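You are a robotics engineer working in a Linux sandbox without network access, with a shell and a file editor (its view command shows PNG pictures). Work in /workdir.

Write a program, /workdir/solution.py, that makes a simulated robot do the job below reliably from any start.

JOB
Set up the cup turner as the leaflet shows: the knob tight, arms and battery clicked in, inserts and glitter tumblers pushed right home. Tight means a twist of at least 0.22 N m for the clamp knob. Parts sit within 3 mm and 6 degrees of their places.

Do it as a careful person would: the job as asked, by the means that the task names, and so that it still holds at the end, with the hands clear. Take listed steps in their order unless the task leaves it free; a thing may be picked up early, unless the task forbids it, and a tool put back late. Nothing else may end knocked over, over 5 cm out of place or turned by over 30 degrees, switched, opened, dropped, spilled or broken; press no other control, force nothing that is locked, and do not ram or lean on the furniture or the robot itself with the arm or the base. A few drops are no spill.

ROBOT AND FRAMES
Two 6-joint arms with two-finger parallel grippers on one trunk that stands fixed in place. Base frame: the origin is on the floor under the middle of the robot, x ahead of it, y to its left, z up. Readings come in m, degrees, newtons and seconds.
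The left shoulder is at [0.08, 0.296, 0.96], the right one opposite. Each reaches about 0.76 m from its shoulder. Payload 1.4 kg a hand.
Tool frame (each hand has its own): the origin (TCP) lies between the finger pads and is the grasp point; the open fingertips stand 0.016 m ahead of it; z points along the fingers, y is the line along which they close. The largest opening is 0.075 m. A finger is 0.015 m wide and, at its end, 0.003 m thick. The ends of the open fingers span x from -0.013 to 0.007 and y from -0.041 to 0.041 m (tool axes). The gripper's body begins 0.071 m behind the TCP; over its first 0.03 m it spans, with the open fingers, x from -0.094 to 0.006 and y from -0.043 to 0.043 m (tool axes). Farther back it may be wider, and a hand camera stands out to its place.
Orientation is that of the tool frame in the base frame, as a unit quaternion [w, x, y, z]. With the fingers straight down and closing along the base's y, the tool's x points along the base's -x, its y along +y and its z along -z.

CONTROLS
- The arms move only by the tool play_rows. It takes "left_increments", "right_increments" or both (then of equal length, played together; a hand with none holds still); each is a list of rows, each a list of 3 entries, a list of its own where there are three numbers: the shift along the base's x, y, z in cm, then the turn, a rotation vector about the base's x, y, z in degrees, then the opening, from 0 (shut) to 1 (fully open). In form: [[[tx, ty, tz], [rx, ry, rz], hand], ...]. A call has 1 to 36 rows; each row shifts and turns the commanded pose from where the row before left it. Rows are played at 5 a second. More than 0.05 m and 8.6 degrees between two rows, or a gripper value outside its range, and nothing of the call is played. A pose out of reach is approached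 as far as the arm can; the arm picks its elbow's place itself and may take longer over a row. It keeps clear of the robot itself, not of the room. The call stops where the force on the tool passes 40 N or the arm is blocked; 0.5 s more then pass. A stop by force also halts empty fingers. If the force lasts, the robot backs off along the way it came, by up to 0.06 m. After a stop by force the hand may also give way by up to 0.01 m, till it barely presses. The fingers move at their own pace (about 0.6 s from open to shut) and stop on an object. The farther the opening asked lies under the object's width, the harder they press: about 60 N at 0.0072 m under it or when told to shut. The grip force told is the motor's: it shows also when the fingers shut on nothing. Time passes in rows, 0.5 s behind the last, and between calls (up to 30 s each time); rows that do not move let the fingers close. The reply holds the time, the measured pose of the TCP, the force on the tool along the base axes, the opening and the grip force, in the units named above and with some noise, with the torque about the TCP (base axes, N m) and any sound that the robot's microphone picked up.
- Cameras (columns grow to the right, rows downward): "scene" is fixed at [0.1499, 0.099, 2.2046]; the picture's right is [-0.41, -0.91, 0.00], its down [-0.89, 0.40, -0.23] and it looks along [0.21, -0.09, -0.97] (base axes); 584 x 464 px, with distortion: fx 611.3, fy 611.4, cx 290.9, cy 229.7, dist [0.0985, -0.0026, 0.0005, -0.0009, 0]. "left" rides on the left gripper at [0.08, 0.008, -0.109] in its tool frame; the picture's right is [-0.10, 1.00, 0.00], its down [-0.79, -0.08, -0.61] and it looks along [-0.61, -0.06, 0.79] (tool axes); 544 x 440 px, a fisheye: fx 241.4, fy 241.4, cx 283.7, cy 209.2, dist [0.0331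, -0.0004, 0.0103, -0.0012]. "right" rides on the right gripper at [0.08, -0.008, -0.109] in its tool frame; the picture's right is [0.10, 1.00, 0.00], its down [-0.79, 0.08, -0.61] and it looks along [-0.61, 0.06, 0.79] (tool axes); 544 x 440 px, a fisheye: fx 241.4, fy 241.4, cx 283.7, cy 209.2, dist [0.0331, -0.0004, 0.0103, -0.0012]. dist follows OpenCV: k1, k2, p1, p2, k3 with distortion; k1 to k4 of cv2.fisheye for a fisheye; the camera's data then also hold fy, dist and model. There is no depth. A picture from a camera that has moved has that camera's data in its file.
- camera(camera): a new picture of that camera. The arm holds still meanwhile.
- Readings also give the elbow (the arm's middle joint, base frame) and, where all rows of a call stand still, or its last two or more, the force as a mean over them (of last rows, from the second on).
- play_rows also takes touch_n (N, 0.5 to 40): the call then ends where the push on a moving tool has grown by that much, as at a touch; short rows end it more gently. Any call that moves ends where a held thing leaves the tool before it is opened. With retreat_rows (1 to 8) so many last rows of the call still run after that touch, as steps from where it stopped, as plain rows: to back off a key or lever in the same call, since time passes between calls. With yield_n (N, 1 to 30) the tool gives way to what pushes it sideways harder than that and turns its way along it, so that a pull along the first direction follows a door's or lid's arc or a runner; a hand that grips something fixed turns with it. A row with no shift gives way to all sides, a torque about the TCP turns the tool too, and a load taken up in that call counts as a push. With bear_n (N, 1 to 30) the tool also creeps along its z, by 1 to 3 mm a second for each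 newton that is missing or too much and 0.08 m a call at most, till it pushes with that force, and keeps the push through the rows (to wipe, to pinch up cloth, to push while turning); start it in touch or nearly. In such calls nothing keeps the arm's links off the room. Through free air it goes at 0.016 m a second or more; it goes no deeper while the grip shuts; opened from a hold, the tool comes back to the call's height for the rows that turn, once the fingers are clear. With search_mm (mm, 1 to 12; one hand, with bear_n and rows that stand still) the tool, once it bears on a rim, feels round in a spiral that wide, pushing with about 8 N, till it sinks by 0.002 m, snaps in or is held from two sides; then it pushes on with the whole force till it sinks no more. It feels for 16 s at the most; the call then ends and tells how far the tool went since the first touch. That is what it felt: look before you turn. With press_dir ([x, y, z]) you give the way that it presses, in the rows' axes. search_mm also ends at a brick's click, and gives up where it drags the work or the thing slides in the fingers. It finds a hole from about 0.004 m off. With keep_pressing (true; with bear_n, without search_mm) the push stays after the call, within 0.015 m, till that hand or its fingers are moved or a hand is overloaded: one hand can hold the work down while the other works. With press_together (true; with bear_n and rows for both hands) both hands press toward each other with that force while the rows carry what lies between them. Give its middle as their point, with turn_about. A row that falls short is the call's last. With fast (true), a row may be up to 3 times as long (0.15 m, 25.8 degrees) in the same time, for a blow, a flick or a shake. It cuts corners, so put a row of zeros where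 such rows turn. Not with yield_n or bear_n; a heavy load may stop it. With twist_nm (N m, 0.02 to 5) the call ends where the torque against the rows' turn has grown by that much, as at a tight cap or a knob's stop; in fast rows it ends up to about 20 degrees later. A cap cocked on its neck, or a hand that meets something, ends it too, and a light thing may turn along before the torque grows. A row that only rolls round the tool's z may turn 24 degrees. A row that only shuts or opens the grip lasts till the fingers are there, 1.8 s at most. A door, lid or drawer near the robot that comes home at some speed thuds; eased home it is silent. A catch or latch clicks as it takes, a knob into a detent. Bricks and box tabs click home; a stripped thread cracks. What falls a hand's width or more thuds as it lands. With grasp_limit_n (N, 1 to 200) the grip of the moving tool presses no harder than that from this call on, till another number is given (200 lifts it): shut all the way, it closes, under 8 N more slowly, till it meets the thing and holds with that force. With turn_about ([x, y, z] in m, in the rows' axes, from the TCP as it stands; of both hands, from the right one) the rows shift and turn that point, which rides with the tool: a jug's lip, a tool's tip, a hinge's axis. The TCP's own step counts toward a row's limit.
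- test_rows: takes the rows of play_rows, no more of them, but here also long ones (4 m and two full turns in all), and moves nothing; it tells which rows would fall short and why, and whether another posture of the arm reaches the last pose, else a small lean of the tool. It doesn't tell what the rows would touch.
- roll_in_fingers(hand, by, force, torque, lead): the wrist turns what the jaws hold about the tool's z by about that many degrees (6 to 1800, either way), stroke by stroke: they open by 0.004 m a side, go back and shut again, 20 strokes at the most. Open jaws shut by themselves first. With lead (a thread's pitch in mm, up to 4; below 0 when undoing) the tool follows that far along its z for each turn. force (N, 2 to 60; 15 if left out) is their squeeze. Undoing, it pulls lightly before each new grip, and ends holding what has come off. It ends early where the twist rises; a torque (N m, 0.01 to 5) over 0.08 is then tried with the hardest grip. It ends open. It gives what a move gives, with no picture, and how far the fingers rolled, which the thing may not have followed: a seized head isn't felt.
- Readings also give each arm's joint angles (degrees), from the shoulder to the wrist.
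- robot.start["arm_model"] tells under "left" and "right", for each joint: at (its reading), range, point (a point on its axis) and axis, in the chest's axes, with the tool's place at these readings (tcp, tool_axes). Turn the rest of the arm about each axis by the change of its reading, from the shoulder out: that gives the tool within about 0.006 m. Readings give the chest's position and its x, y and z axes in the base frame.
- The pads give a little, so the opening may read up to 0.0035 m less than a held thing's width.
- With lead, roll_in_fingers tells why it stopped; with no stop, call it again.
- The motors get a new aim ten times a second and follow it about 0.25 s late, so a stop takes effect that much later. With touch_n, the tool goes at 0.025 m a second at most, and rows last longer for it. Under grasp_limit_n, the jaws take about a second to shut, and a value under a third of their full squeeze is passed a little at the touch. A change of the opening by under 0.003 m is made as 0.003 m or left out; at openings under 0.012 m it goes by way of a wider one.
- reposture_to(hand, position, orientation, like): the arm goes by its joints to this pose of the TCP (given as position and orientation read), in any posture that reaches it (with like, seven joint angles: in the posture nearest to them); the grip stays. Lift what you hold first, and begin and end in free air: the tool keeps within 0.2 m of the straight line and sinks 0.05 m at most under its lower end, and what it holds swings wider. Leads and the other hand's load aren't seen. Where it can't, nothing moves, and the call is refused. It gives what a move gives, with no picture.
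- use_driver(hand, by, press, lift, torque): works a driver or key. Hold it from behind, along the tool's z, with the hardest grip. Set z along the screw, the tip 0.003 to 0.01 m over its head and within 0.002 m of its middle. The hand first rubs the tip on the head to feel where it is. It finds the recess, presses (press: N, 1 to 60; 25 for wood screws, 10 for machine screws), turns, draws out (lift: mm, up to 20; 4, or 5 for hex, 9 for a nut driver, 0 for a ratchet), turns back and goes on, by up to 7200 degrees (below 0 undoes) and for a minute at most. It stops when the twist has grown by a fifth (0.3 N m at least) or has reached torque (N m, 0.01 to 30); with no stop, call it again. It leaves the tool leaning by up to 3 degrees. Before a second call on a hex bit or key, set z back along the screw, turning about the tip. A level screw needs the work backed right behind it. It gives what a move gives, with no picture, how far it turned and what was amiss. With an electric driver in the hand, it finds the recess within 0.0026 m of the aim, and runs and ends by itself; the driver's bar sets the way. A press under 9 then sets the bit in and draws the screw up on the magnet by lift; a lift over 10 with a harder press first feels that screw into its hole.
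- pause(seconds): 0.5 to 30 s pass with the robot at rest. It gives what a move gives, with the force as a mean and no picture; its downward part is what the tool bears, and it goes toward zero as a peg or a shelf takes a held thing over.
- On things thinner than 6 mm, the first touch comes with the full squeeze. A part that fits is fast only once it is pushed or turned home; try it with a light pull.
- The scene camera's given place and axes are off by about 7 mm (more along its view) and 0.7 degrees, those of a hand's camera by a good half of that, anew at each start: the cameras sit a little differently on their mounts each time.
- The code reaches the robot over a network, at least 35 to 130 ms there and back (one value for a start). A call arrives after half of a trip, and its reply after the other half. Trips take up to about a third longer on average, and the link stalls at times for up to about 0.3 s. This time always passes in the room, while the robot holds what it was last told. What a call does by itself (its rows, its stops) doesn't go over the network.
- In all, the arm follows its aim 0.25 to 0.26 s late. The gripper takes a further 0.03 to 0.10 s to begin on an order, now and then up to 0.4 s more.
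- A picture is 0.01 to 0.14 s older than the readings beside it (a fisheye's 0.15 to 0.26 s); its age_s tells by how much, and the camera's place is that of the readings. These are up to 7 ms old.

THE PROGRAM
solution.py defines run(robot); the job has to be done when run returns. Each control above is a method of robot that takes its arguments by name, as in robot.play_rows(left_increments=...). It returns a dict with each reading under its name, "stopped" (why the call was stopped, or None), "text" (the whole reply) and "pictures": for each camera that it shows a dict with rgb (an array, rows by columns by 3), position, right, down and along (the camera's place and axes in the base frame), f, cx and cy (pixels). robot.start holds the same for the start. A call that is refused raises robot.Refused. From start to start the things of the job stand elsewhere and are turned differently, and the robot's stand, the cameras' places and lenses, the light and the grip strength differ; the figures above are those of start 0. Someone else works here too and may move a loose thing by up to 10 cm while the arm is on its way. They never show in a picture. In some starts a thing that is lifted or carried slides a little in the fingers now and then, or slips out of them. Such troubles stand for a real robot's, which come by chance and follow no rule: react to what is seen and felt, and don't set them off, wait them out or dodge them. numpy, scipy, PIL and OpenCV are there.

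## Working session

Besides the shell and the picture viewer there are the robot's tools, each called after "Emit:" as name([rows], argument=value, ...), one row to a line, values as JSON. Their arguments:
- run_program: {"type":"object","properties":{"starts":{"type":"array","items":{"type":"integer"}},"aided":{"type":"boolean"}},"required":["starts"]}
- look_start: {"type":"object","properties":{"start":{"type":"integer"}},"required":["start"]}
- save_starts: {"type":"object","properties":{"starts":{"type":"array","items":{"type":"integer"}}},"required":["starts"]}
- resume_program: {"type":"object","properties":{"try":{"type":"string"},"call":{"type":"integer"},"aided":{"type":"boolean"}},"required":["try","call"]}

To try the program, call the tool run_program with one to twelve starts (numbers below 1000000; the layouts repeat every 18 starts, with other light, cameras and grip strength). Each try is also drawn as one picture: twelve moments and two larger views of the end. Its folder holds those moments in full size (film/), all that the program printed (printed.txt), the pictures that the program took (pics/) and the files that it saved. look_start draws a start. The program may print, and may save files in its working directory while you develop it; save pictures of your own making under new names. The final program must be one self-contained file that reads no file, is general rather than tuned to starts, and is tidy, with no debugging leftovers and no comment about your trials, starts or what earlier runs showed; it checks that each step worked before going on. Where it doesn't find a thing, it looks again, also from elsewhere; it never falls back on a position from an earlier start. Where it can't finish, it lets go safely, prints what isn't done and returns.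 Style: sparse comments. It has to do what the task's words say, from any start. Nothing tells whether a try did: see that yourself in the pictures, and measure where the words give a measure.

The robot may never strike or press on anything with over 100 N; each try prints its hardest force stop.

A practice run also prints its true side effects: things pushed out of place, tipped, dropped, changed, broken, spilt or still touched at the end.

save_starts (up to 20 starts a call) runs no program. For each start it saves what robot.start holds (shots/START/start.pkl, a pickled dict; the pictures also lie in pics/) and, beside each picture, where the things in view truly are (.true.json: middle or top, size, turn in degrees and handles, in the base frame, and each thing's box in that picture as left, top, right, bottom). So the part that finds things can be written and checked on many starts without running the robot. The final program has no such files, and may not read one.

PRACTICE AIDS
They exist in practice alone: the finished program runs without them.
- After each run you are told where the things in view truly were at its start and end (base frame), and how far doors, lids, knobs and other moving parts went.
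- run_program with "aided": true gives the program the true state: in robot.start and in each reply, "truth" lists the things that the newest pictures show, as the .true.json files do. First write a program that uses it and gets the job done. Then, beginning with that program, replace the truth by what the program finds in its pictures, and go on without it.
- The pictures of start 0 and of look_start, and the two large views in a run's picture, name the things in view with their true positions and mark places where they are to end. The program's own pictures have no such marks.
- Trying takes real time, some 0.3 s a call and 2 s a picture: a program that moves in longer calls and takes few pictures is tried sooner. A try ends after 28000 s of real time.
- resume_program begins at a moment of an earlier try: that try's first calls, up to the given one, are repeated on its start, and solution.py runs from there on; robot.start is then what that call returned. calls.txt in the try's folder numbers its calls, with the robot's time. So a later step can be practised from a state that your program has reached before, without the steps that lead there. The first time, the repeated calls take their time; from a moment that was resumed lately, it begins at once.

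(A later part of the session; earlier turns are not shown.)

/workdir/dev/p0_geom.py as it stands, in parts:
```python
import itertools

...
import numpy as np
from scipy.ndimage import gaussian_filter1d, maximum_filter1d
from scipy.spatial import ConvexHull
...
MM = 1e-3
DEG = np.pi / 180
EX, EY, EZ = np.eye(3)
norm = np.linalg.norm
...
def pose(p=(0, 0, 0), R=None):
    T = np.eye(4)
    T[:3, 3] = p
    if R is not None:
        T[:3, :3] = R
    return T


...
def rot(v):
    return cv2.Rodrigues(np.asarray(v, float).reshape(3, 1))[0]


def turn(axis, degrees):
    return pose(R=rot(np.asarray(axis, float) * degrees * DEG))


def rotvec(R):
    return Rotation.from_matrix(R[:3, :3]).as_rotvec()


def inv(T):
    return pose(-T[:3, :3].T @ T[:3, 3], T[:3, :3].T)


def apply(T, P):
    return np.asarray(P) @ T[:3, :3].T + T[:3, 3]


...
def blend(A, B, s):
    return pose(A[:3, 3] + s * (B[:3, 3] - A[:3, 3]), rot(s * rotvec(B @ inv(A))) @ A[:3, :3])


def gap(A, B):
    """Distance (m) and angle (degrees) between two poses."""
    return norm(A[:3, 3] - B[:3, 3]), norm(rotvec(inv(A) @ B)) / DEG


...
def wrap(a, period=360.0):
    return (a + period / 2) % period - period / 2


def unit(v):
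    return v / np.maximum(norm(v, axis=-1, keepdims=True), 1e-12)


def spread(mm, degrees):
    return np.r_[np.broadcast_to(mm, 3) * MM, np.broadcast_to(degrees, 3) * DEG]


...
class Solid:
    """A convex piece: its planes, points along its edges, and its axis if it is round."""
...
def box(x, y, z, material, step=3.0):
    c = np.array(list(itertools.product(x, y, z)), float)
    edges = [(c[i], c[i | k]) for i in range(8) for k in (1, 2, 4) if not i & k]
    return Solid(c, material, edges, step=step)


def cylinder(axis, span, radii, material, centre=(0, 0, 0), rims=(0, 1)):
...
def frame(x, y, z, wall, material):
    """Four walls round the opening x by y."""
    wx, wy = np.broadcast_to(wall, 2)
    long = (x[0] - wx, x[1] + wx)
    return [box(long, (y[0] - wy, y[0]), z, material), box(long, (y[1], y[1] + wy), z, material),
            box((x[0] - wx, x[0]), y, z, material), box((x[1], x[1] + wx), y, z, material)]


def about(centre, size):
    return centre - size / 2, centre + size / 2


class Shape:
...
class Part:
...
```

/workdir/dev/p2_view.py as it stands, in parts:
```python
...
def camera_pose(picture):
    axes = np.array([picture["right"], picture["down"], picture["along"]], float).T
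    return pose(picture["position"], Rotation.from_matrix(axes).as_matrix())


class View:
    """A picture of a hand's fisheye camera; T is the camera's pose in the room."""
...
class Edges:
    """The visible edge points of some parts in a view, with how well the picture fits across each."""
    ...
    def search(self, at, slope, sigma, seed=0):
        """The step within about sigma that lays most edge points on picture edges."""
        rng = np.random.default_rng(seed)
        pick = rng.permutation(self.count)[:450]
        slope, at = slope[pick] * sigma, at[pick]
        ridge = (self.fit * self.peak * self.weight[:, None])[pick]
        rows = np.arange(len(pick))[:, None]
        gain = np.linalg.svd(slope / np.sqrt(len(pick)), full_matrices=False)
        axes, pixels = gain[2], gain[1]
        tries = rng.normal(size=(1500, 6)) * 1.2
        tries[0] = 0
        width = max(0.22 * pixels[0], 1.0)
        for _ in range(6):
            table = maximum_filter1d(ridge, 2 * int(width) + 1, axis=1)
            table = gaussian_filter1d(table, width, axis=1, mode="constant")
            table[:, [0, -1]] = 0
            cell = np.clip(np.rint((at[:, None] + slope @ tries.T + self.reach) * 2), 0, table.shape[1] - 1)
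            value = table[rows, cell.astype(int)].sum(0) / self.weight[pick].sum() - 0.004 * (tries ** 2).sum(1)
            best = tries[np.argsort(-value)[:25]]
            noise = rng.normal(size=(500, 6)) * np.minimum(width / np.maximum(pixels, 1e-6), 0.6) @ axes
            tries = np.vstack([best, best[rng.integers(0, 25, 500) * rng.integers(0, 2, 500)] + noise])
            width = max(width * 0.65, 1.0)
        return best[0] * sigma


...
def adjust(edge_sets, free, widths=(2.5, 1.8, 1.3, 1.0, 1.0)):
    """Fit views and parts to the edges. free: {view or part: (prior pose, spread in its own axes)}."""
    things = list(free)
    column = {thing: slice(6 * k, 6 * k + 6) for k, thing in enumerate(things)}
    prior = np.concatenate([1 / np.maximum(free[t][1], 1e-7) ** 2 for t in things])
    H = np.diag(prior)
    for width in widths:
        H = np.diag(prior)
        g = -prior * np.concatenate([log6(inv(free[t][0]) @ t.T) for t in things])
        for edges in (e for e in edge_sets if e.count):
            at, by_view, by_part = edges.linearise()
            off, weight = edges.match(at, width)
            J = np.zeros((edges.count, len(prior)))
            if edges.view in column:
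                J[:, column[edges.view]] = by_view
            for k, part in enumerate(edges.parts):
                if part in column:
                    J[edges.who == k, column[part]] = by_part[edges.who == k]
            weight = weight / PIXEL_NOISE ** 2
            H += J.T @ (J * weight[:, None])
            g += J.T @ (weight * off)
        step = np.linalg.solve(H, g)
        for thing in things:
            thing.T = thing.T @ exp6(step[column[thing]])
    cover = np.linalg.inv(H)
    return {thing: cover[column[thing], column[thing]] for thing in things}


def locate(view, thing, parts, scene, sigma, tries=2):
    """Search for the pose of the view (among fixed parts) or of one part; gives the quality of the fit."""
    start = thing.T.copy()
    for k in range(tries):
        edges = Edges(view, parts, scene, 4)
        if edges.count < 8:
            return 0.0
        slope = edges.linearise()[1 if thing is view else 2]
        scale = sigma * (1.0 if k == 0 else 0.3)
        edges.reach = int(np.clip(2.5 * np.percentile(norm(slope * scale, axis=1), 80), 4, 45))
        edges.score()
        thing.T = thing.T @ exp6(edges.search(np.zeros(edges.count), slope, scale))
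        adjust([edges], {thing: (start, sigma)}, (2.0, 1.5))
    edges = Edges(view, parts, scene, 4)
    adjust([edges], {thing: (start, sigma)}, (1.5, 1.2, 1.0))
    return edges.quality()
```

```bash
cd /workdir
cat > dev/p1_models.py <<'E'

# ---------------------------------------------------------------- the kit
# Each part's frame is that of its place on the base: x towards the motors, y left, z up.

BLOCK_X, POST_Y, STATIONS = 62.4, 20.0, (68.0, -28.0)
PLATE_TOP, POCKET_FLOOR, POST_TOP, STUD_TOP = 17.4, 32.0, 102.0, 118.0
PAN_X, DOCK = -31.5, (62.2, -92.5)
BOARD_SIZE, BOARD_THICKNESS, TABLE_LEVEL = (340.0, 820.0), 8.0, 0.74


def block(x, y, z, material="none"):
    return Solid(list(itertools.product(x, y, z)), material)


def base_solids():
    solids = [box(about(0, 190), about(0, 236), (2, PLATE_TOP), "plate")]
    outer, inner, z = about(BLOCK_X, 63.4), about(BLOCK_X, 52), (PLATE_TOP, 46)
    left, right = (about(y, 48) for y in STATIONS)
    for y in ((POST_Y - 80, right[0]), (right[1], left[0]), (left[1], POST_Y + 80)):
        solids.append(box(outer, y, z, "black"))
    for y in (left, right):
        solids += [box((outer[0], inner[0]), y, z, "black"), box((inner[1], outer[1]), y, z, "black"),
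                   box(inner, y, (PLATE_TOP, POCKET_FLOOR), "black")]
    solids += [box(about(BLOCK_X, 14), about(POST_Y, 14), (46, POST_TOP), "metal"),
               cylinder(EZ, (POST_TOP, STUD_TOP), 2.6, "metal", (BLOCK_X, POST_Y, 0))]
    for y in STATIONS:
        solids += frame(about(PAN_X, 105.1), about(y, 59), (PLATE_TOP, 18.7), 4.9, "black")
    return solids + frame(about(DOCK[0], 46), about(DOCK[1], 31.6), (PLATE_TOP, 29.6), 2.4, "black")


def knob_solids():
    lobe = np.array([(0, 0), (12.3, -7.1), (16.6, -2.4), (16.6, 2.4), (12.3, 7.1)])
    solids = [cylinder(EZ, (-10.5, -0.5), 9.2, "black")]
    for k in range(6):
        outline = lobe @ turn(EZ, 60 * k)[:2, :2]
        low, high = (np.c_[outline, np.full(5, z)] for z in (-0.5, 10.2))
        edges = [(ring[i], ring[i + 1]) for ring in (low, high) for i in (1, 2, 3)]
        solids.append(Solid(np.vstack([low, high]), "black", edges + [(low[i], high[i]) for i in (2, 3)], step=2))
    return solids


def tumbler_solids(colour):
    return [cylinder(EX, (-49.8, 50), (27.9, 28.4), colour), cylinder(EX, (-50, -49.8), 27.9, "metal", rims=())]


def finger_solids(sign, with_edges):
    levels = [(16, 6.3, -5.7, 2.8, 0), (-10.8, 6.4, -28.6, 7.5, 0.7), (-44, 6.6, -52.3, 21.3, 2.4), (-56, 7, -94, 27, 3)]
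    rings = [np.array([(front, sign * pad, z), (front, sign * thick, z), (back, sign * (pad + thick / 2), z),
                       (back, sign * pad, z)]) for z, front, back, thick, pad in levels]
    solids = []
    for k, (a, b) in enumerate(zip(rings, rings[1:])):
        edges = [(a[i], b[i]) for i in (0, 1, 3)] + [(a[0], a[1]), (a[0], a[3])] * (k == 0)
        solids.append(Solid(np.vstack([a, b]), "hand", edges if with_edges and k < 2 else (), step=1.5))
    return solids


SHAPES = {kind: Shape(solids) for kind, solids in {
    "base": base_solids(),
    "motor": [box((-24.8, 24.8), about(0, 46), about(0, 62), "grey"),
              box((-43, -24.8), about(0, 8), about(9, 8), "metal"),
              cylinder(EX, (-25, -24.8), 14.8, "black", (0, 0, 9), rims=(0,))],
    "bar": frame(about(0, 15.2), about(0, 15.2), (-5, 5), (6.1, 67.1), "alu"),
    "knob": knob_solids(),
    "pan": frame(about(0, 100), about(0, 54), about(0, 17), 2, "pink")
    + [box(about(0, 100), about(0, 54), (-8.5, -6.5), "pink")],
    "arm": [box((29.5, 52.5), about(0, 24), about(0, 24), "white"), cylinder(EX, (-52.5, 29.5), 7.9, "white"),
            cylinder(EX, (-2.6, 1.7), 11.9, "white")],
    "insert": [cylinder(EX, (-24.2, 24.2), 25, "green"), cylinder(EX, (-26, -24.2), (22.6, 25), "green", rims=(0,)),
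               cylinder(EX, (24.2, 26), (25, 22.6), "green", rims=(1,)), cylinder(EX, (-26.1, 26.1), 8.6, "bore")],
    "red": tumbler_solids("red"),
    "blue": tumbler_solids("blue"),
    "battery": [box(about(0, 44), about(0, 30), about(0, 42), "orange"),
                box(about(0, 35.5), (-15.1, -14), about(8, 15), "black")],
    "rest": [box(about(0, 200), (-28, -15), (0, 11), "rest"), box(about(0, 200), (15, 28), (0, 11), "rest"),
             block(about(0, 200), (-15, 15), (0, 3), "rest")],
    "board": [box(*(about(0, s) for s in BOARD_SIZE), (-0.5, 0), "board", step=6),
              block(*(about(0, s) for s in BOARD_SIZE), (-BOARD_THICKNESS, -0.5), "rest")],
    "table": [block((-230, 600), (-800, 800), (-40, -BOARD_THICKNESS), "wood")],
    "finger+": finger_solids(1, True),
    "finger-": finger_solids(-1, True),
    "palm": [block((-95, 8), (-66, 66), (-100, -50), "hand")],
    "backdrop": [block((-2000, 2000), (-2000, 2000), (200, 300), "white"),
                 block((-300, -200), (-2000, 2000), (-2000, 2000), "white")],
}.items()}


def new_part(kind, T):
    return Part(kind, SHAPES[kind], T)


def skin(solids, step):
    """Points spread over the surface of some solids."""
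    points = []
    for solid in solids:
        for a, b, c in solid.corners[ConvexHull(solid.corners).simplices]:
            n = int(max(norm(b - a), norm(c - a), norm(c - b)) / (step * MM)) + 1
            u, v = (g.ravel()[:, None] / n for g in np.mgrid[:n + 1, :n + 1])
            points.append((a + u * (b - a) + v * (c - a))[(u + v)[:, 0] < 1 + 1e-9])
    points = np.vstack([s.corners for s in solids] + points)
    return points[np.unique(np.floor(points / (0.8 * step * MM)), axis=0, return_index=True)[1]]


FINGER_SKIN = {s: np.vstack([skin(finger_solids(s, False)[:1], 6), skin(finger_solids(s, False)[1:], 11)]) for s in (1, -1)}
BODY_SKIN = skin([block((-95, 8), (-45, 45), (-100, -56)), cylinder(EZ, (-200, -100), 31, "hand", (-44.5, 0, 0)),
                  block((66, 110), (-25, 25), (-143, -99)), block((-15, 70), (-10, 10), (-135, -115))], 13)
SKINS = {kind: skin(SHAPES[kind].solids, 8) for kind in
         ("base", "motor", "bar", "knob", "pan", "arm", "insert", "red", "blue", "battery")}


def gripper_skin(width):
    return np.vstack([FINGER_SKIN[s] + s * width / 2 * EY for s in (1, -1)] + [BODY_SKIN])


def gripper_parts(T, width):
    return [new_part("finger+", T @ pose(width / 2 * EY)), new_part("finger-", T @ pose(-width / 2 * EY)),
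            new_part("palm", T)]

E
python3 - <<'E'
s=open('/workdir/dev/p2_view.py').read()
s=s.replace('''        """The step within about sigma that lays most edge points on picture edges."""''','''        """The step within about the spread sigma that lays most edge points on picture edges."""''')
s=s.replace("slope[pick] * sigma, at[pick]","slope[pick] @ sigma, at[pick]").replace("return best[0] * sigma","return sigma @ best[0]")
s=s.replace("""    prior = np.concatenate([1 / np.maximum(free[t][1], 1e-7) ** 2 for t in things])
    H = np.diag(prior)
""","""    prior = block_diag(*(np.linalg.inv(free[t][1] @ free[t][1].T + 1e-12 * np.eye(6)) for t in things))
""").replace("        H = np.diag(prior)\n        g = -prior * np","        H = prior.copy()\n        g = -prior @ np")
s=s.replace("norm(slope * scale, axis=1)","norm(slope @ scale, axis=1)")
open('/workdir/dev/p2_view.py','w').write(s)
s=open('/workdir/dev/p0_geom.py').read()
s=s.replace('''def spread(mm, degrees):
    return np.r_[np.broadcast_to(mm, 3) * MM, np.broadcast_to(degrees, 3) * DEG]
''','''def spread(mm, degrees, within=np.eye(4)):
    """How far a pose may be off, as a matrix; the amounts are given along the axes of the frame within."""
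    R, p = within[:3, :3], within[:3, 3]
    carry = np.block([[R, np.cross(p, R.T).T], [np.zeros((3, 3)), R]])
    return carry * np.r_[np.broadcast_to(mm, 3) * MM, np.broadcast_to(degrees, 3) * DEG]
''').replace("from scipy.ndimage","from scipy.linalg import block_diag\nfrom scipy.ndimage")
open('/workdir/dev/p0_geom.py','w').write(s)
E
cat > dev/p3_hand.py <<'E'

# ---------------------------------------------------------------- the arms

FULL_WIDTH = 0.075
DOWN = pose(R=np.diag([-1.0, 1.0, -1.0]))


class Trouble(Exception):
    pass


def spin(axis, angles):
    K = np.cross(np.eye(3), axis)
    a = np.asarray(angles)[..., None, None]
    return np.eye(3) + np.sin(a) * K + (1 - np.cos(a)) * K @ K


def angle_about(axis, a, b):
    return np.arctan2(np.cross(a, b) @ axis, (a * b).sum(-1) - (a @ axis) * (b @ axis))


class Linkage:
    """Forward and inverse kinematics of one arm, from the robot's own description."""

    def __init__(self, start, side):
        model, used = start["arm_model"][side], [0, 1, 3, 4, 5, 6]
        chest = pose(start["chest position"], np.array(start["chest axes"], float).T)
        self.at, self.range = (np.array(model[k], float)[used] * DEG for k in ("at", "range"))
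        self.points = apply(chest, np.array(model["point"], float)[used])
        self.axes = unit(np.array(model["axis"], float)[used] @ chest[:3, :3].T)
        self.tool = chest @ pose(model["tcp"], Rotation.from_matrix(np.array(model["tool_axes"]).T).as_matrix())
        self.wrist = self.points[5] + self.axes[5] * ((self.points[4] - self.points[5]) @ self.axes[5])

    def forward(self, q):
        """The tool's pose, and a point on and the direction of each joint's axis."""
        T, points, axes = np.eye(4), [], []
        for point, axis, angle in zip(self.points, self.axes, q - self.at):
            points.append(apply(T, point))
            axes.append(T[:3, :3] @ axis)
            R = rot(axis * angle)
            T = T @ pose(point - R @ point, R)
        return T @ self.tool, np.array(points), np.array(axes)

    def inverse(self, T):
        """Joint angles for one pose or many, and their least distance (degrees) from a limit."""
        P, A = self.points, self.axes
        D = T @ inv(self.tool)
        wrist = D[..., :3, :3] @ self.wrist + D[..., :3, 3] - P[0]
        swing = angle_about(A[0], self.wrist - P[0], wrist)
        back = spin(A[0], -swing)
        R, wrist = back @ D[..., :3, :3], (back @ wrist[..., None])[..., 0] + P[0]
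        last = R @ A[5]
        a, b = A[1] @ A[5], A[1] @ np.cross(A[4], A[5])
        side = np.arctan2(b, a) - np.sign(b) * np.arccos(np.clip(last @ A[1] / np.hypot(a, b), -1, 1))
        pitch = angle_about(A[1], spin(A[4], side) @ A[5], last)
        rest = np.swapaxes(spin(A[1], pitch) @ spin(A[4], side), -1, -2) @ R
        roll = angle_about(A[5], A[4], rest @ A[4])
        reach = wrist - spin(A[1], pitch) @ (self.wrist - P[3]) - P[1]
        upper, lower, reach = (v - A[1] * (v @ A[1])[..., None] for v in (P[2] - P[1], P[3] - P[2], reach))
        bent = angle_about(A[1], upper, lower)
        cosine = ((reach ** 2).sum(-1) - upper @ upper - lower @ lower) / (2 * norm(upper) * norm(lower))
        elbow = np.sign(bent) * np.arccos(np.clip(cosine, -1, 1)) - bent
        shoulder = angle_about(A[1], upper + spin(A[1], elbow) @ lower, reach)
        q = wrap(self.at + np.stack([swing, shoulder, elbow, pitch - shoulder - elbow, side, roll], -1), 2 * np.pi)
        room = np.minimum(q - self.range[:, 0], self.range[:, 1] - q).min(-1) / DEG
        return q, np.where(np.abs(cosine) < 1, room, -90.0)


class Calibration:
    """A Kalman filter for where the tool truly is, against where the motors say it is."""

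    SPREAD = np.r_[[0.6 * DEG, 0.6 * DEG, 0.6 * DEG, 2 * DEG, 1.5 * DEG, 0.5 * DEG], [0.02 * DEG] * 2, [0.05 * DEG] * 4,
                   [3 * MM] * 3, 0.4 * DEG, 0.4 * DEG, 2.5 * DEG, [3 * MM] * 3, 0.2 * DEG, 0.2 * DEG, 0.6 * DEG]
    LOCAL = np.r_[[0.7 * MM] * 3, [0.18 * DEG] * 3]

    def __init__(self, linkage):
        self.linkage = linkage
        self.state = np.zeros(30)
        self.state[8:10] = 0.1 * DEG
        self.cover = np.diag(np.r_[self.SPREAD, self.LOCAL] ** 2)
        self.anchor = linkage.tool

    def memory(self, read):
        distance, angle = gap(read, self.anchor)
        return np.exp(-distance / 0.15 - angle / 60)

    def basis(self, read, memory):
        _, P, A = self.linkage.forward(self.linkage.inverse(read)[0])
        p, R = read[:3, 3], read[:3, :3]
        J = np.vstack([np.cross(A, p - P).T, A.T])
        masses = ((1, 12, (P[1] + P[2]) / 2), (2, 10, (P[2] + P[3]) / 2), (3, 6, (P[3] + P[4]) / 2), (5, 8, P[5] + 0.04 * R[:, 2]))
        load = [sum(w * np.cross(EZ, c - P[j]) @ A[j] for last, w, c in masses if j <= last) for j in range(6)]
        room = np.block([[np.eye(3), np.cross(np.eye(3), p - (0.45, 0, 0.8)).T], [np.zeros((3, 3)), np.eye(3)]])
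        return np.hstack([J, J * load, block_diag(R, R), room, memory * np.eye(6)])

    def error(self, read):
        return self.basis(read, self.memory(read)) @ self.state

    def true(self, read):
        e = self.error(read)
        return pose(read[:3, 3] + e[:3], rot(e[3:]) @ read[:3, :3])

    def reading(self, true):
        read = true
        for _ in range(3):
            e = self.error(read)
            read = pose(true[:3, 3] - e[:3], rot(-e[3:]) @ true[:3, :3])
        return read

    def doubt(self, read):
        """The spread of the true pose, in the tool's axes."""
        memory = self.memory(read)
        B = block_diag(read[:3, :3].T, read[:3, :3].T) @ self.basis(read, memory)
        return np.linalg.cholesky(B @ self.cover @ B.T + np.diag(self.LOCAL ** 2) * (1.3 - memory ** 2))

    def learn(self, read, true, cover):
        fade = np.r_[np.ones(24), np.full(6, min(self.memory(read), 0.85))]
        self.state, self.anchor = self.state * fade, read
        self.cover = self.cover * np.outer(fade, fade) + np.diag(np.r_[np.zeros(24), self.LOCAL ** 2] * (1 - fade ** 2))
        B, R = self.basis(read, 1.0), block_diag(true[:3, :3], true[:3, :3])
        gain = self.cover @ B.T @ np.linalg.inv(B @ self.cover @ B.T + R @ cover @ R.T)
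        self.state = self.state + gain @ (np.r_[true[:3, 3] - read[:3, 3], rotvec(true @ inv(read))] - B @ self.state)
        self.cover = self.cover - gain @ B @ self.cover


class Link:
    """The line to the robot; keeps the newest readings."""

    def __init__(self, robot):
        self.robot, self.last = robot, robot.start

    def call(self, name, **arguments):
        reply = getattr(self.robot, name)(**arguments)
        if "left_position" in reply:
            self.last = reply
        return reply


class Hand:
    """One arm. Poses given to it are true poses in the room; aim is its command in the motors' terms."""

    def __init__(self, link, side):
        self.link, self.side = link, side
        self.linkage = Linkage(link.last, side)
        self.calibration = Calibration(self.linkage)
        self.told_mount = inv(self.linkage.tool) @ camera_pose(link.last["pictures"][side])
        self.mount = self.told_mount
        self.aim = self.read
        self.opening = min(self.width / FULL_WIDTH, 1.0)
        self.held, self.grip, self.held_width = None, None, None

    @property
    def read(self):
        w, x, y, z = self.link.last[self.side + "_orientation"]
        return pose(self.link.last[self.side + "_position"], Rotation.from_quat([x, y, z, w]).as_matrix())

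    @property
    def T(self):
        return self.calibration.true(self.read)

    @property
    def width(self):
        return self.link.last[self.side + "_width"]

    @property
    def force(self):
        return np.array(self.link.last[self.side + "_ft_force"], float)

    def play(self, aims, rest=0, **options):
        """Run through these commanded poses, one row each."""
        aims = list(aims) + [aims[-1] if len(aims) else self.aim] * rest
        for first in range(0, len(aims), 36):
            batch = [self.aim] + aims[first:first + 36]
            rows = [[((b - a)[:3, 3] * 100).tolist(), (rotvec(b @ inv(a)) / DEG).tolist(), float(self.opening)]
                    for a, b in zip(batch, batch[1:])]
            reply = self.link.call("play_rows", **{self.side + "_increments": rows}, **options)
            self.aim = self.read if reply["stopped"] or "bear_n" in options or "yield_n" in options else batch[-1]
            if reply["stopped"]:
                break
        if self.held:
            self.held.T = self.T @ self.grip
        return reply

    def rows_along(self, path, speed):
        """Poses along a path of commanded poses, at speed (m per row), gentle at both ends."""
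        path = [self.aim] + list(path)
        lengths = [max(d / speed, a / min(7.5, speed * 400)) for d, a in map(gap, path, path[1:])]
        marks = np.r_[0, np.cumsum(lengths) + 1e-9 * np.arange(1, len(path))]
        pace = np.ones(int(np.ceil(marks[-1] + 1.2)) if marks[-1] > 1 else 1)
        pace[[0, -1]] = 0.4
        aims = []
        for s in np.cumsum(pace) / pace.sum() * marks[-1]:
            k = min(np.searchsorted(marks, s), len(path) - 1)
            aims.append(blend(path[k - 1], path[k], (s - marks[k - 1]) / (marks[k] - marks[k - 1])))
        return aims

    def go(self, *path, speed=0.03, rest=0, **options):
        return self.play(self.rows_along([self.calibration.reading(T) for T in path], speed), rest, **options)

    def settle(self, T, tolerance=0.6, free=None, tries=7):
        """Nudge the command until the joints' friction leaves the tool at T; errors along free count little."""
        for k in range(tries + 1):
            now = self.T
            error, twist = T[:3, 3] - now[:3, 3], rotvec(T @ inv(now))
            across = error if free is None else error - 0.75 * free * (error @ free)
            if k == tries or (norm(across) < tolerance * MM * (1 + 0.08 * k) and norm(twist) < 0.9 * DEG):
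                break
            step = 0.7 * error * min(1, 8 * MM / norm(error))
            twist = 0.7 * twist * min(1, 4 * DEG / norm(twist)) * (norm(twist) > 0.45 * DEG)
            self.play([pose(self.aim[:3, 3] + step, rot(twist) @ self.aim[:3, :3])])
        return norm(across) / MM

    def jaws(self, width, **options):
        self.opening = float(np.clip(width / FULL_WIDTH, 0, 1))
        return self.play([self.aim], **options)

    def picture(self):
        picture = self.link.call("camera", camera=self.side)["pictures"][self.side]
        read = camera_pose(picture) @ inv(self.told_mount)
        view = View(picture, self.calibration.true(read) @ self.mount)
        view.hand, view.read, view.width = self, read, self.width
        return view

    def find_mount(self, views):
        """Measure where the camera sits on the hand from the outlines of the fingers."""
        backdrop, sigma = new_part("backdrop", np.eye(4)), spread(3.0, 0.25)
        fingers = [gripper_parts(np.eye(4), view.width) for view in views]
        camera = copy.copy(views[0])
        camera.T, camera.own = self.told_mount, []
        locate(camera, camera, fingers[0][:2], fingers[0] + [backdrop], sigma)
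        edge_sets = []
        for view, parts in zip(views, fingers):
            camera.smooth = view.smooth
            edge_sets.append(Edges(camera, parts[:2], parts + [backdrop], 4))
            edge_sets[-1].weight[edge_sets[-1].sides[:, 0] == edge_sets[-1].sides[:, 1]] = 0
        adjust(edge_sets, {camera: (self.told_mount, sigma)})
        self.mount = camera.T

E
sed -i 's/^import itertools/import copy\nimport itertools/' dev/p0_geom.py
cat > tmp/t1.py <<'E'
import time;t=time.time()
for f in ['p0_geom','p1_models','p2_view','p3_hand','dbg']:exec(open(f'/workdir/dev/{f}.py').read())
print(time.time()-t,len(gripper_skin(0.05)),{k:len(v) for k,v in SKINS.items()})
for st in (0,3,9):
  s=pickle.load(open(f'shots/{st}/start.pkl','rb'))
  for h in('left','right'):
    L=Linkage(s,h);rng=np.random.default_rng(0);E=[]
    for i in range(300):
        q=rng.uniform(L.range[:,0],L.range[:,1]);q[0]*=0.5;q[1]=rng.uniform(0,1.3);q[2]=rng.uniform(0.1,2.2)
        T=L.forward(q)[0];q2,m=L.inverse(T);E.append(np.abs(q2-q).max())
    print(np.percentile(E,[50,90,99]),L.inverse(np.array([T,T]))[1])
E
python3 tmp/t1.py
```

```text
0.6308250427246094 988 {'base': 3307, 'motor': 370, 'bar': 280, 'knob': 100, 'pan': 376, 'arm': 220, 'insert': 464, 'red': 592, 'blue': 592, 'battery': 240}
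[0.00034565 0.00779661 0.26927335] [16.56359032 16.56359032]
[5.44162521e-05 3.86786048e-03 2.67764218e-01] [16.56025559 16.56025559]
[1.47183106e-04 3.90709280e-03 2.68990155e-01] [16.5590835 16.5590835]
[1.75912478e-04 4.57998761e-03 2.69661264e-01] [16.56036818 16.56036818]
[1.08934775e-04 2.85159182e-03 2.68825806e-01] [16.55863482 16.55863482]
[0.00055404 0.01791005 0.2669244 ] [16.54870613 16.54870613]
```

```bash
cd /workdir; ls; ls dev tmp runs; wc -l dev/*.py
```

```text
dev
pics
runs
shots
solution.py
start0
tmp
dev:
bundle.py
dbg.py
dims.py
kin.py
mk.sh
mont.py
p0_geom.py
p1_models.py
p2_view.py
p3_hand.py
xlib.py

runs:
002_start9
003_start0
004_start15
004_start2
005_start12
005_start17
005_start2
005_start8
006_start2

tmp:
D.pkl
a.png
b.png
c.py
cams.pkl
e1.py
e2.py
e3.py
e4.py
f1.py
f2.py
f3.py
f4.py
f5.py
g0.png
g1.png
g2.png
k1.py
k2.py
kin.pkl
mounts.pkl
reach.py
t1.py
tab.py
z.py
   40 dev/bundle.py
   40 dev/dbg.py
   43 dev/dims.py
   36 dev/kin.py
   16 dev/mont.py
  232 dev/p0_geom.py
  117 dev/p1_models.py
  211 dev/p2_view.py
  238 dev/p3_hand.py
   39 dev/xlib.py
 1012 total
```

```bash
cd /workdir; cat dev/p0_geom.py dev/p1_models.py
```

```text
import copy
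import itertools

import cv2
import numpy as np
from scipy.linalg import block_diag
from scipy.ndimage import gaussian_filter1d, maximum_filter1d
from scipy.spatial import ConvexHull
from scipy.spatial.transform import Rotation

MM = 1e-3
DEG = np.pi / 180
EX, EY, EZ = np.eye(3)
norm = np.linalg.norm


# ---------------------------------------------------------------- poses (4 x 4)

def pose(p=(0, 0, 0), R=None):
    T = np.eye(4)
    T[:3, 3] = p
    if R is not None:
        T[:3, :3] = R
    return T


def shift(x=0.0, y=0.0, z=0.0):
    return pose((x * MM, y * MM, z * MM))


def rot(v):
    return cv2.Rodrigues(np.asarray(v, float).reshape(3, 1))[0]


def turn(axis, degrees):
    return pose(R=rot(np.asarray(axis, float) * degrees * DEG))


def rotvec(R):
    return Rotation.from_matrix(R[:3, :3]).as_rotvec()


def inv(T):
    return pose(-T[:3, :3].T @ T[:3, 3], T[:3, :3].T)


def apply(T, P):
    return np.asarray(P) @ T[:3, :3].T + T[:3, 3]


def exp6(d):
    return pose(d[:3], rot(d[3:]))


def log6(T):
    return np.r_[T[:3, 3], rotvec(T)]


def moved(T, d):
    return pose(T[:3, 3] + d, T[:3, :3])


def blend(A, B, s):
    return pose(A[:3, 3] + s * (B[:3, 3] - A[:3, 3]), rot(s * rotvec(B @ inv(A))) @ A[:3, :3])


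def gap(A, B):
    """Distance (m) and angle (degrees) between two poses."""
    return norm(A[:3, 3] - B[:3, 3]), norm(rotvec(inv(A) @ B)) / DEG


def heading(v):
    return np.arctan2(v[1], v[0]) / DEG


def wrap(a, period=360.0):
    return (a + period / 2) % period - period / 2


def unit(v):
    return v / np.maximum(norm(v, axis=-1, keepdims=True), 1e-12)


def spread(mm, degrees, within=np.eye(4)):
    """How far a pose may be off, as a matrix; the amounts are given along the axes of the frame within."""
    R, p = within[:3, :3], within[:3, 3]
    carry = np.block([[R, np.cross(p, R.T).T], [np.zeros((3, 3)), R]])
    return carry * np.r_[np.broadcast_to(mm, 3) * MM, np.broadcast_to(degrees, 3) * DEG]


# ---------------------------------------------------------------- shapes (given in mm)

COLOURS = {
    "none": (0.60, 0.60, 0.60), "wood": (0.80, 0.71, 0.54), "plate": (0.83, 0.73, 0.57),
    "board": (0.58, 0.69, 0.79), "rest": (0.55, 0.46, 0.32), "black": (0.13, 0.13, 0.13),
    "grey": (0.56, 0.59, 0.62), "white": (0.90, 0.90, 0.87), "metal": (0.62, 0.60, 0.56),
    "alu": (0.85, 0.86, 0.87), "pink": (0.88, 0.62, 0.69), "green": (0.30, 0.70, 0.36),
    "bore": (0.08, 0.25, 0.10), "red": (0.55, 0.06, 0.08), "blue": (0.12, 0.25, 0.66),
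    "orange": (0.92, 0.48, 0.15), "hand": (0.10, 0.10, 0.10),
}
MATERIAL = {name: i for i, name in enumerate(COLOURS)}
ALBEDO = np.array(list(COLOURS.values()))


class Solid:
    """A convex piece: its planes, points along its edges, and its axis if it is round."""

    def __init__(self, corners, material, edges=(), axis=None, step=3.0):
        self.corners = np.asarray(corners, float) * MM
        self.material = MATERIAL[material]
        planes = ConvexHull(self.corners).equations
        self.planes = planes[np.unique(planes.round(6), axis=0, return_index=True)[1]]
        self.axis = axis
        points, tangents = [np.zeros((0, 3))], [np.zeros((0, 3))]
        for a, b in edges:
            n = int(norm(b - a) / step + 0.537)
            if n:
                points.append((a + np.outer((np.arange(n) + 0.5) / n, b - a)) * MM)
                tangents.append(np.tile(unit(b - a), (n, 1)))
        self.points, self.tangents = np.vstack(points), np.vstack(tangents)


def box(x, y, z, material, step=3.0):
    c = np.array(list(itertools.product(x, y, z)), float)
    edges = [(c[i], c[i | k]) for i in range(8) for k in (1, 2, 4) if not i & k]
    return Solid(c, material, edges, step=step)


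def cylinder(axis, span, radii, material, centre=(0, 0, 0), rims=(0, 1)):
    radii = np.broadcast_to(radii, 2)
    u = np.roll(axis, 1)
    v = np.cross(axis, u)
    ends = [np.asarray(centre, float) + axis * s for s in span]

    def circle(n):
        a = (np.arange(n) + 0.5) * 2 * np.pi / n
        return np.outer(np.cos(a), u) + np.outer(np.sin(a), v)

    solid = Solid(np.vstack([e + r * circle(20) for e, r in zip(ends, radii)]), material,
                  axis=(ends[0] * MM, ends[1] * MM, radii * MM))
    for k in rims:
        ring = circle(int(max(14, radii[k] * 2 + 0.37)))
        solid.points = np.vstack([solid.points, (ends[k] + radii[k] * ring) * MM])
        solid.tangents = np.vstack([solid.tangents, np.cross(axis, ring)])
    return solid


def frame(x, y, z, wall, material):
    """Four walls round the opening x by y."""
    wx, wy = np.broadcast_to(wall, 2)
    long = (x[0] - wx, x[1] + wx)
    return [box(long, (y[0] - wy, y[0]), z, material), box(long, (y[1], y[1] + wy), z, material),
            box((x[0] - wx, x[0]), y, z, material), box((x[1], x[1] + wx), y, z, material)]


def about(centre, size):
    return centre - size / 2, centre + size / 2


class Shape:
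    def __init__(self, solids):
        self.solids = solids
        self.planes = np.vstack([s.planes for s in solids])
        self.starts = np.cumsum([0] + [len(s.planes) for s in solids[:-1]])
        self.owner = np.concatenate([[k] * len(s.planes) for k, s in enumerate(solids)])
        self.materials = np.array([s.material for s in solids])
        self.points = np.vstack([s.points for s in solids])
        self.tangents = np.vstack([s.tangents for s in solids])
        self.corners = np.vstack([s.corners for s in solids])
        self.centre = (self.corners.min(0) + self.corners.max(0)) / 2
        self.radius = norm(self.corners - self.centre, axis=1).max()

    def edges(self, eye):
        """Edge points and tangents, with the outlines of round pieces as seen from eye."""
        points, tangents = [self.points], [self.tangents]
        for a, b, radii in (s.axis for s in self.solids if s.axis):
            along = unit(b - a)
            out = eye - a - along * ((eye - a) @ along)
            c = radii.mean() / max(norm(out), 1e-6)
            n = int(norm(b - a) / (3 * MM) + 0.537)
            if c < 0.95 and n:
                s = ((np.arange(n) + 0.5) / n)[:, None]
                for sign in (1, -1):
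                    side = c * unit(out) + sign * np.sqrt(1 - c * c) * np.cross(along, unit(out))
                    p, q = a + radii[0] * side, b + radii[1] * side
                    points.append(p + s * (q - p))
                    tangents.append(np.tile(unit(q - p), (n, 1)))
        return np.vstack(points), np.vstack(tangents)

    def cast(self, eye, rays):
        """Distance, plane index of the first hit of each ray (inf where it misses)."""
        slope = rays @ self.planes[:, :3].T
        slope[np.abs(slope) < 1e-9] = 1e-9
        t = -(self.planes[:, :3] @ eye + self.planes[:, 3]) / slope
        entry = np.where(slope < 0, t, -np.inf)
        near = np.maximum.reduceat(entry, self.starts, axis=1)
        far = np.minimum.reduceat(np.where(slope > 0, t, np.inf), self.starts, axis=1)
        near[(near > far) | (near <= 0)] = np.inf
        first = near.argmin(1)
        plane = np.where(self.owner == first[:, None], entry, -np.inf).argmax(1)
        return near.min(1), plane

    def distance(self, points):
        """A lower bound of the distance of each point from the shape; below 0 inside."""
        d = points @ self.planes[:, :3].T + self.planes[:, 3]
        return np.maximum.reduceat(d, self.starts, axis=1).min(1)


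class Part:
    def __init__(self, kind, shape, T):
        self.kind, self.shape, self.T = kind, shape, T
        self.holder = None
        self.placed = False


def cast(parts, eye, rays):
    """Distance, part index, material and surface normal that each ray meets first."""
    n = len(rays)
    depth, who, material, normal = np.full(n, np.inf), np.full(n, -1), np.zeros(n, int), np.zeros((n, 3))
    for k, part in enumerate(parts):
        shape, R = part.shape, part.T[:3, :3]
        to = apply(part.T, shape.centre) - eye
        along = rays @ to
        near = np.nonzero((to @ to - along ** 2 < shape.radius ** 2) & (along > -shape.radius))[0]
        if len(near):
            t, plane = shape.cast(apply(inv(part.T), eye), rays[near] @ R)
            hit = t < depth[near]
            i, plane = near[hit], plane[hit]
            depth[i], who[i] = t[hit], k
            material[i], normal[i] = shape.materials[shape.owner[plane]], shape.planes[plane, :3] @ R.T
    return depth, who, material, normal


# ---------------------------------------------------------------- the kit
# Each part's frame is that of its place on the base: x towards the motors, y left, z up.

BLOCK_X, POST_Y, STATIONS = 62.4, 20.0, (68.0, -28.0)
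PLATE_TOP, POCKET_FLOOR, POST_TOP, STUD_TOP = 17.4, 32.0, 102.0, 118.0
PAN_X, DOCK = -31.5, (62.2, -92.5)
BOARD_SIZE, BOARD_THICKNESS, TABLE_LEVEL = (340.0, 820.0), 8.0, 0.74


def block(x, y, z, material="none"):
    return Solid(list(itertools.product(x, y, z)), material)


def base_solids():
    solids = [box(about(0, 190), about(0, 236), (2, PLATE_TOP), "plate")]
    outer, inner, z = about(BLOCK_X, 63.4), about(BLOCK_X, 52), (PLATE_TOP, 46)
    left, right = (about(y, 48) for y in STATIONS)
    for y in ((POST_Y - 80, right[0]), (right[1], left[0]), (left[1], POST_Y + 80)):
        solids.append(box(outer, y, z, "black"))
    for y in (left, right):
        solids += [box((outer[0], inner[0]), y, z, "black"), box((inner[1], outer[1]), y, z, "black"),
                   box(inner, y, (PLATE_TOP, POCKET_FLOOR), "black")]
    solids += [box(about(BLOCK_X, 14), about(POST_Y, 14), (46, POST_TOP), "metal"),
               cylinder(EZ, (POST_TOP, STUD_TOP), 2.6, "metal", (BLOCK_X, POST_Y, 0))]
    for y in STATIONS:
        solids += frame(about(PAN_X, 105.1), about(y, 59), (PLATE_TOP, 18.7), 4.9, "black")
    return solids + frame(about(DOCK[0], 46), about(DOCK[1], 31.6), (PLATE_TOP, 29.6), 2.4, "black")


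def knob_solids():
    lobe = np.array([(0, 0), (12.3, -7.1), (16.6, -2.4), (16.6, 2.4), (12.3, 7.1)])
    solids = [cylinder(EZ, (-10.5, -0.5), 9.2, "black")]
    for k in range(6):
        outline = lobe @ turn(EZ, 60 * k)[:2, :2]
        low, high = (np.c_[outline, np.full(5, z)] for z in (-0.5, 10.2))
        edges = [(ring[i], ring[i + 1]) for ring in (low, high) for i in (1, 2, 3)]
        solids.append(Solid(np.vstack([low, high]), "black", edges + [(low[i], high[i]) for i in (2, 3)], step=2))
    return solids


def tumbler_solids(colour):
    return [cylinder(EX, (-49.8, 50), (27.9, 28.4), colour), cylinder(EX, (-50, -49.8), 27.9, "metal", rims=())]


def finger_solids(sign, with_edges):
    levels = [(16, 6.3, -5.7, 2.8, 0), (-10.8, 6.4, -28.6, 7.5, 0.7), (-44, 6.6, -52.3, 21.3, 2.4), (-56, 7, -94, 27, 3)]
    rings = [np.array([(front, sign * pad, z), (front, sign * thick, z), (back, sign * (pad + thick / 2), z),
                       (back, sign * pad, z)]) for z, front, back, thick, pad in levels]
    solids = []
    for k, (a, b) in enumerate(zip(rings, rings[1:])):
        edges = [(a[i], b[i]) for i in (0, 1, 3)] + [(a[0], a[1]), (a[0], a[3])] * (k == 0)
        solids.append(Solid(np.vstack([a, b]), "hand", edges if with_edges and k < 2 else (), step=1.5))
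    return solids


SHAPES = {kind: Shape(solids) for kind, solids in {
    "base": base_solids(),
    "motor": [box((-24.8, 24.8), about(0, 46), about(0, 62), "grey"),
              box((-43, -24.8), about(0, 8), about(9, 8), "metal"),
              cylinder(EX, (-25, -24.8), 14.8, "black", (0, 0, 9), rims=(0,))],
    "bar": frame(about(0, 15.2), about(0, 15.2), (-5, 5), (6.1, 67.1), "alu"),
    "knob": knob_solids(),
    "pan": frame(about(0, 100), about(0, 54), about(0, 17), 2, "pink")
    + [box(about(0, 100), about(0, 54), (-8.5, -6.5), "pink")],
    "arm": [box((29.5, 52.5), about(0, 24), about(0, 24), "white"), cylinder(EX, (-52.5, 29.5), 7.9, "white"),
            cylinder(EX, (-2.6, 1.7), 11.9, "white")],
    "insert": [cylinder(EX, (-24.2, 24.2), 25, "green"), cylinder(EX, (-26, -24.2), (22.6, 25), "green", rims=(0,)),
               cylinder(EX, (24.2, 26), (25, 22.6), "green", rims=(1,)), cylinder(EX, (-26.1, 26.1), 8.6, "bore")],
    "red": tumbler_solids("red"),
    "blue": tumbler_solids("blue"),
    "battery": [box(about(0, 44), about(0, 30), about(0, 42), "orange"),
                box(about(0, 35.5), (-15.1, -14), about(8, 15), "black")],
    "rest": [box(about(0, 200), (-28, -15), (0, 11), "rest"), box(about(0, 200), (15, 28), (0, 11), "rest"),
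             block(about(0, 200), (-15, 15), (0, 3), "rest")],
    "board": [box(*(about(0, s) for s in BOARD_SIZE), (-0.5, 0), "board", step=6),
              block(*(about(0, s) for s in BOARD_SIZE), (-BOARD_THICKNESS, -0.5), "rest")],
    "table": [block((-230, 600), (-800, 800), (-40, -BOARD_THICKNESS), "wood")],
    "finger+": finger_solids(1, True),
    "finger-": finger_solids(-1, True),
    "palm": [block((-95, 8), (-66, 66), (-100, -50), "hand")],
    "backdrop": [block((-2000, 2000), (-2000, 2000), (200, 300), "white"),
                 block((-300, -200), (-2000, 2000), (-2000, 2000), "white")],
}.items()}


def new_part(kind, T):
    return Part(kind, SHAPES[kind], T)


def skin(solids, step):
    """Points spread over the surface of some solids."""
    points = []
    for solid in solids:
        for a, b, c in solid.corners[ConvexHull(solid.corners).simplices]:
            n = int(max(norm(b - a), norm(c - a), norm(c - b)) / (step * MM)) + 1
            u, v = (g.ravel()[:, None] / n for g in np.mgrid[:n + 1, :n + 1])
            points.append((a + u * (b - a) + v * (c - a))[(u + v)[:, 0] < 1 + 1e-9])
    points = np.vstack([s.corners for s in solids] + points)
    return points[np.unique(np.floor(points / (0.8 * step * MM)), axis=0, return_index=True)[1]]


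FINGER_SKIN = {s: np.vstack([skin(finger_solids(s, False)[:1], 6), skin(finger_solids(s, False)[1:], 11)]) for s in (1, -1)}
BODY_SKIN = skin([block((-95, 8), (-45, 45), (-100, -56)), cylinder(EZ, (-200, -100), 31, "hand", (-44.5, 0, 0)),
                  block((66, 110), (-25, 25), (-143, -99)), block((-15, 70), (-10, 10), (-135, -115))], 13)
SKINS = {kind: skin(SHAPES[kind].solids, 8) for kind in
         ("base", "motor", "bar", "knob", "pan", "arm", "insert", "red", "blue", "battery")}


def gripper_skin(width):
    return np.vstack([FINGER_SKIN[s] + s * width / 2 * EY for s in (1, -1)] + [BODY_SKIN])


def gripper_parts(T, width):
    return [new_part("finger+", T @ pose(width / 2 * EY)), new_part("finger-", T @ pose(-width / 2 * EY)),
            new_part("palm", T)]
```

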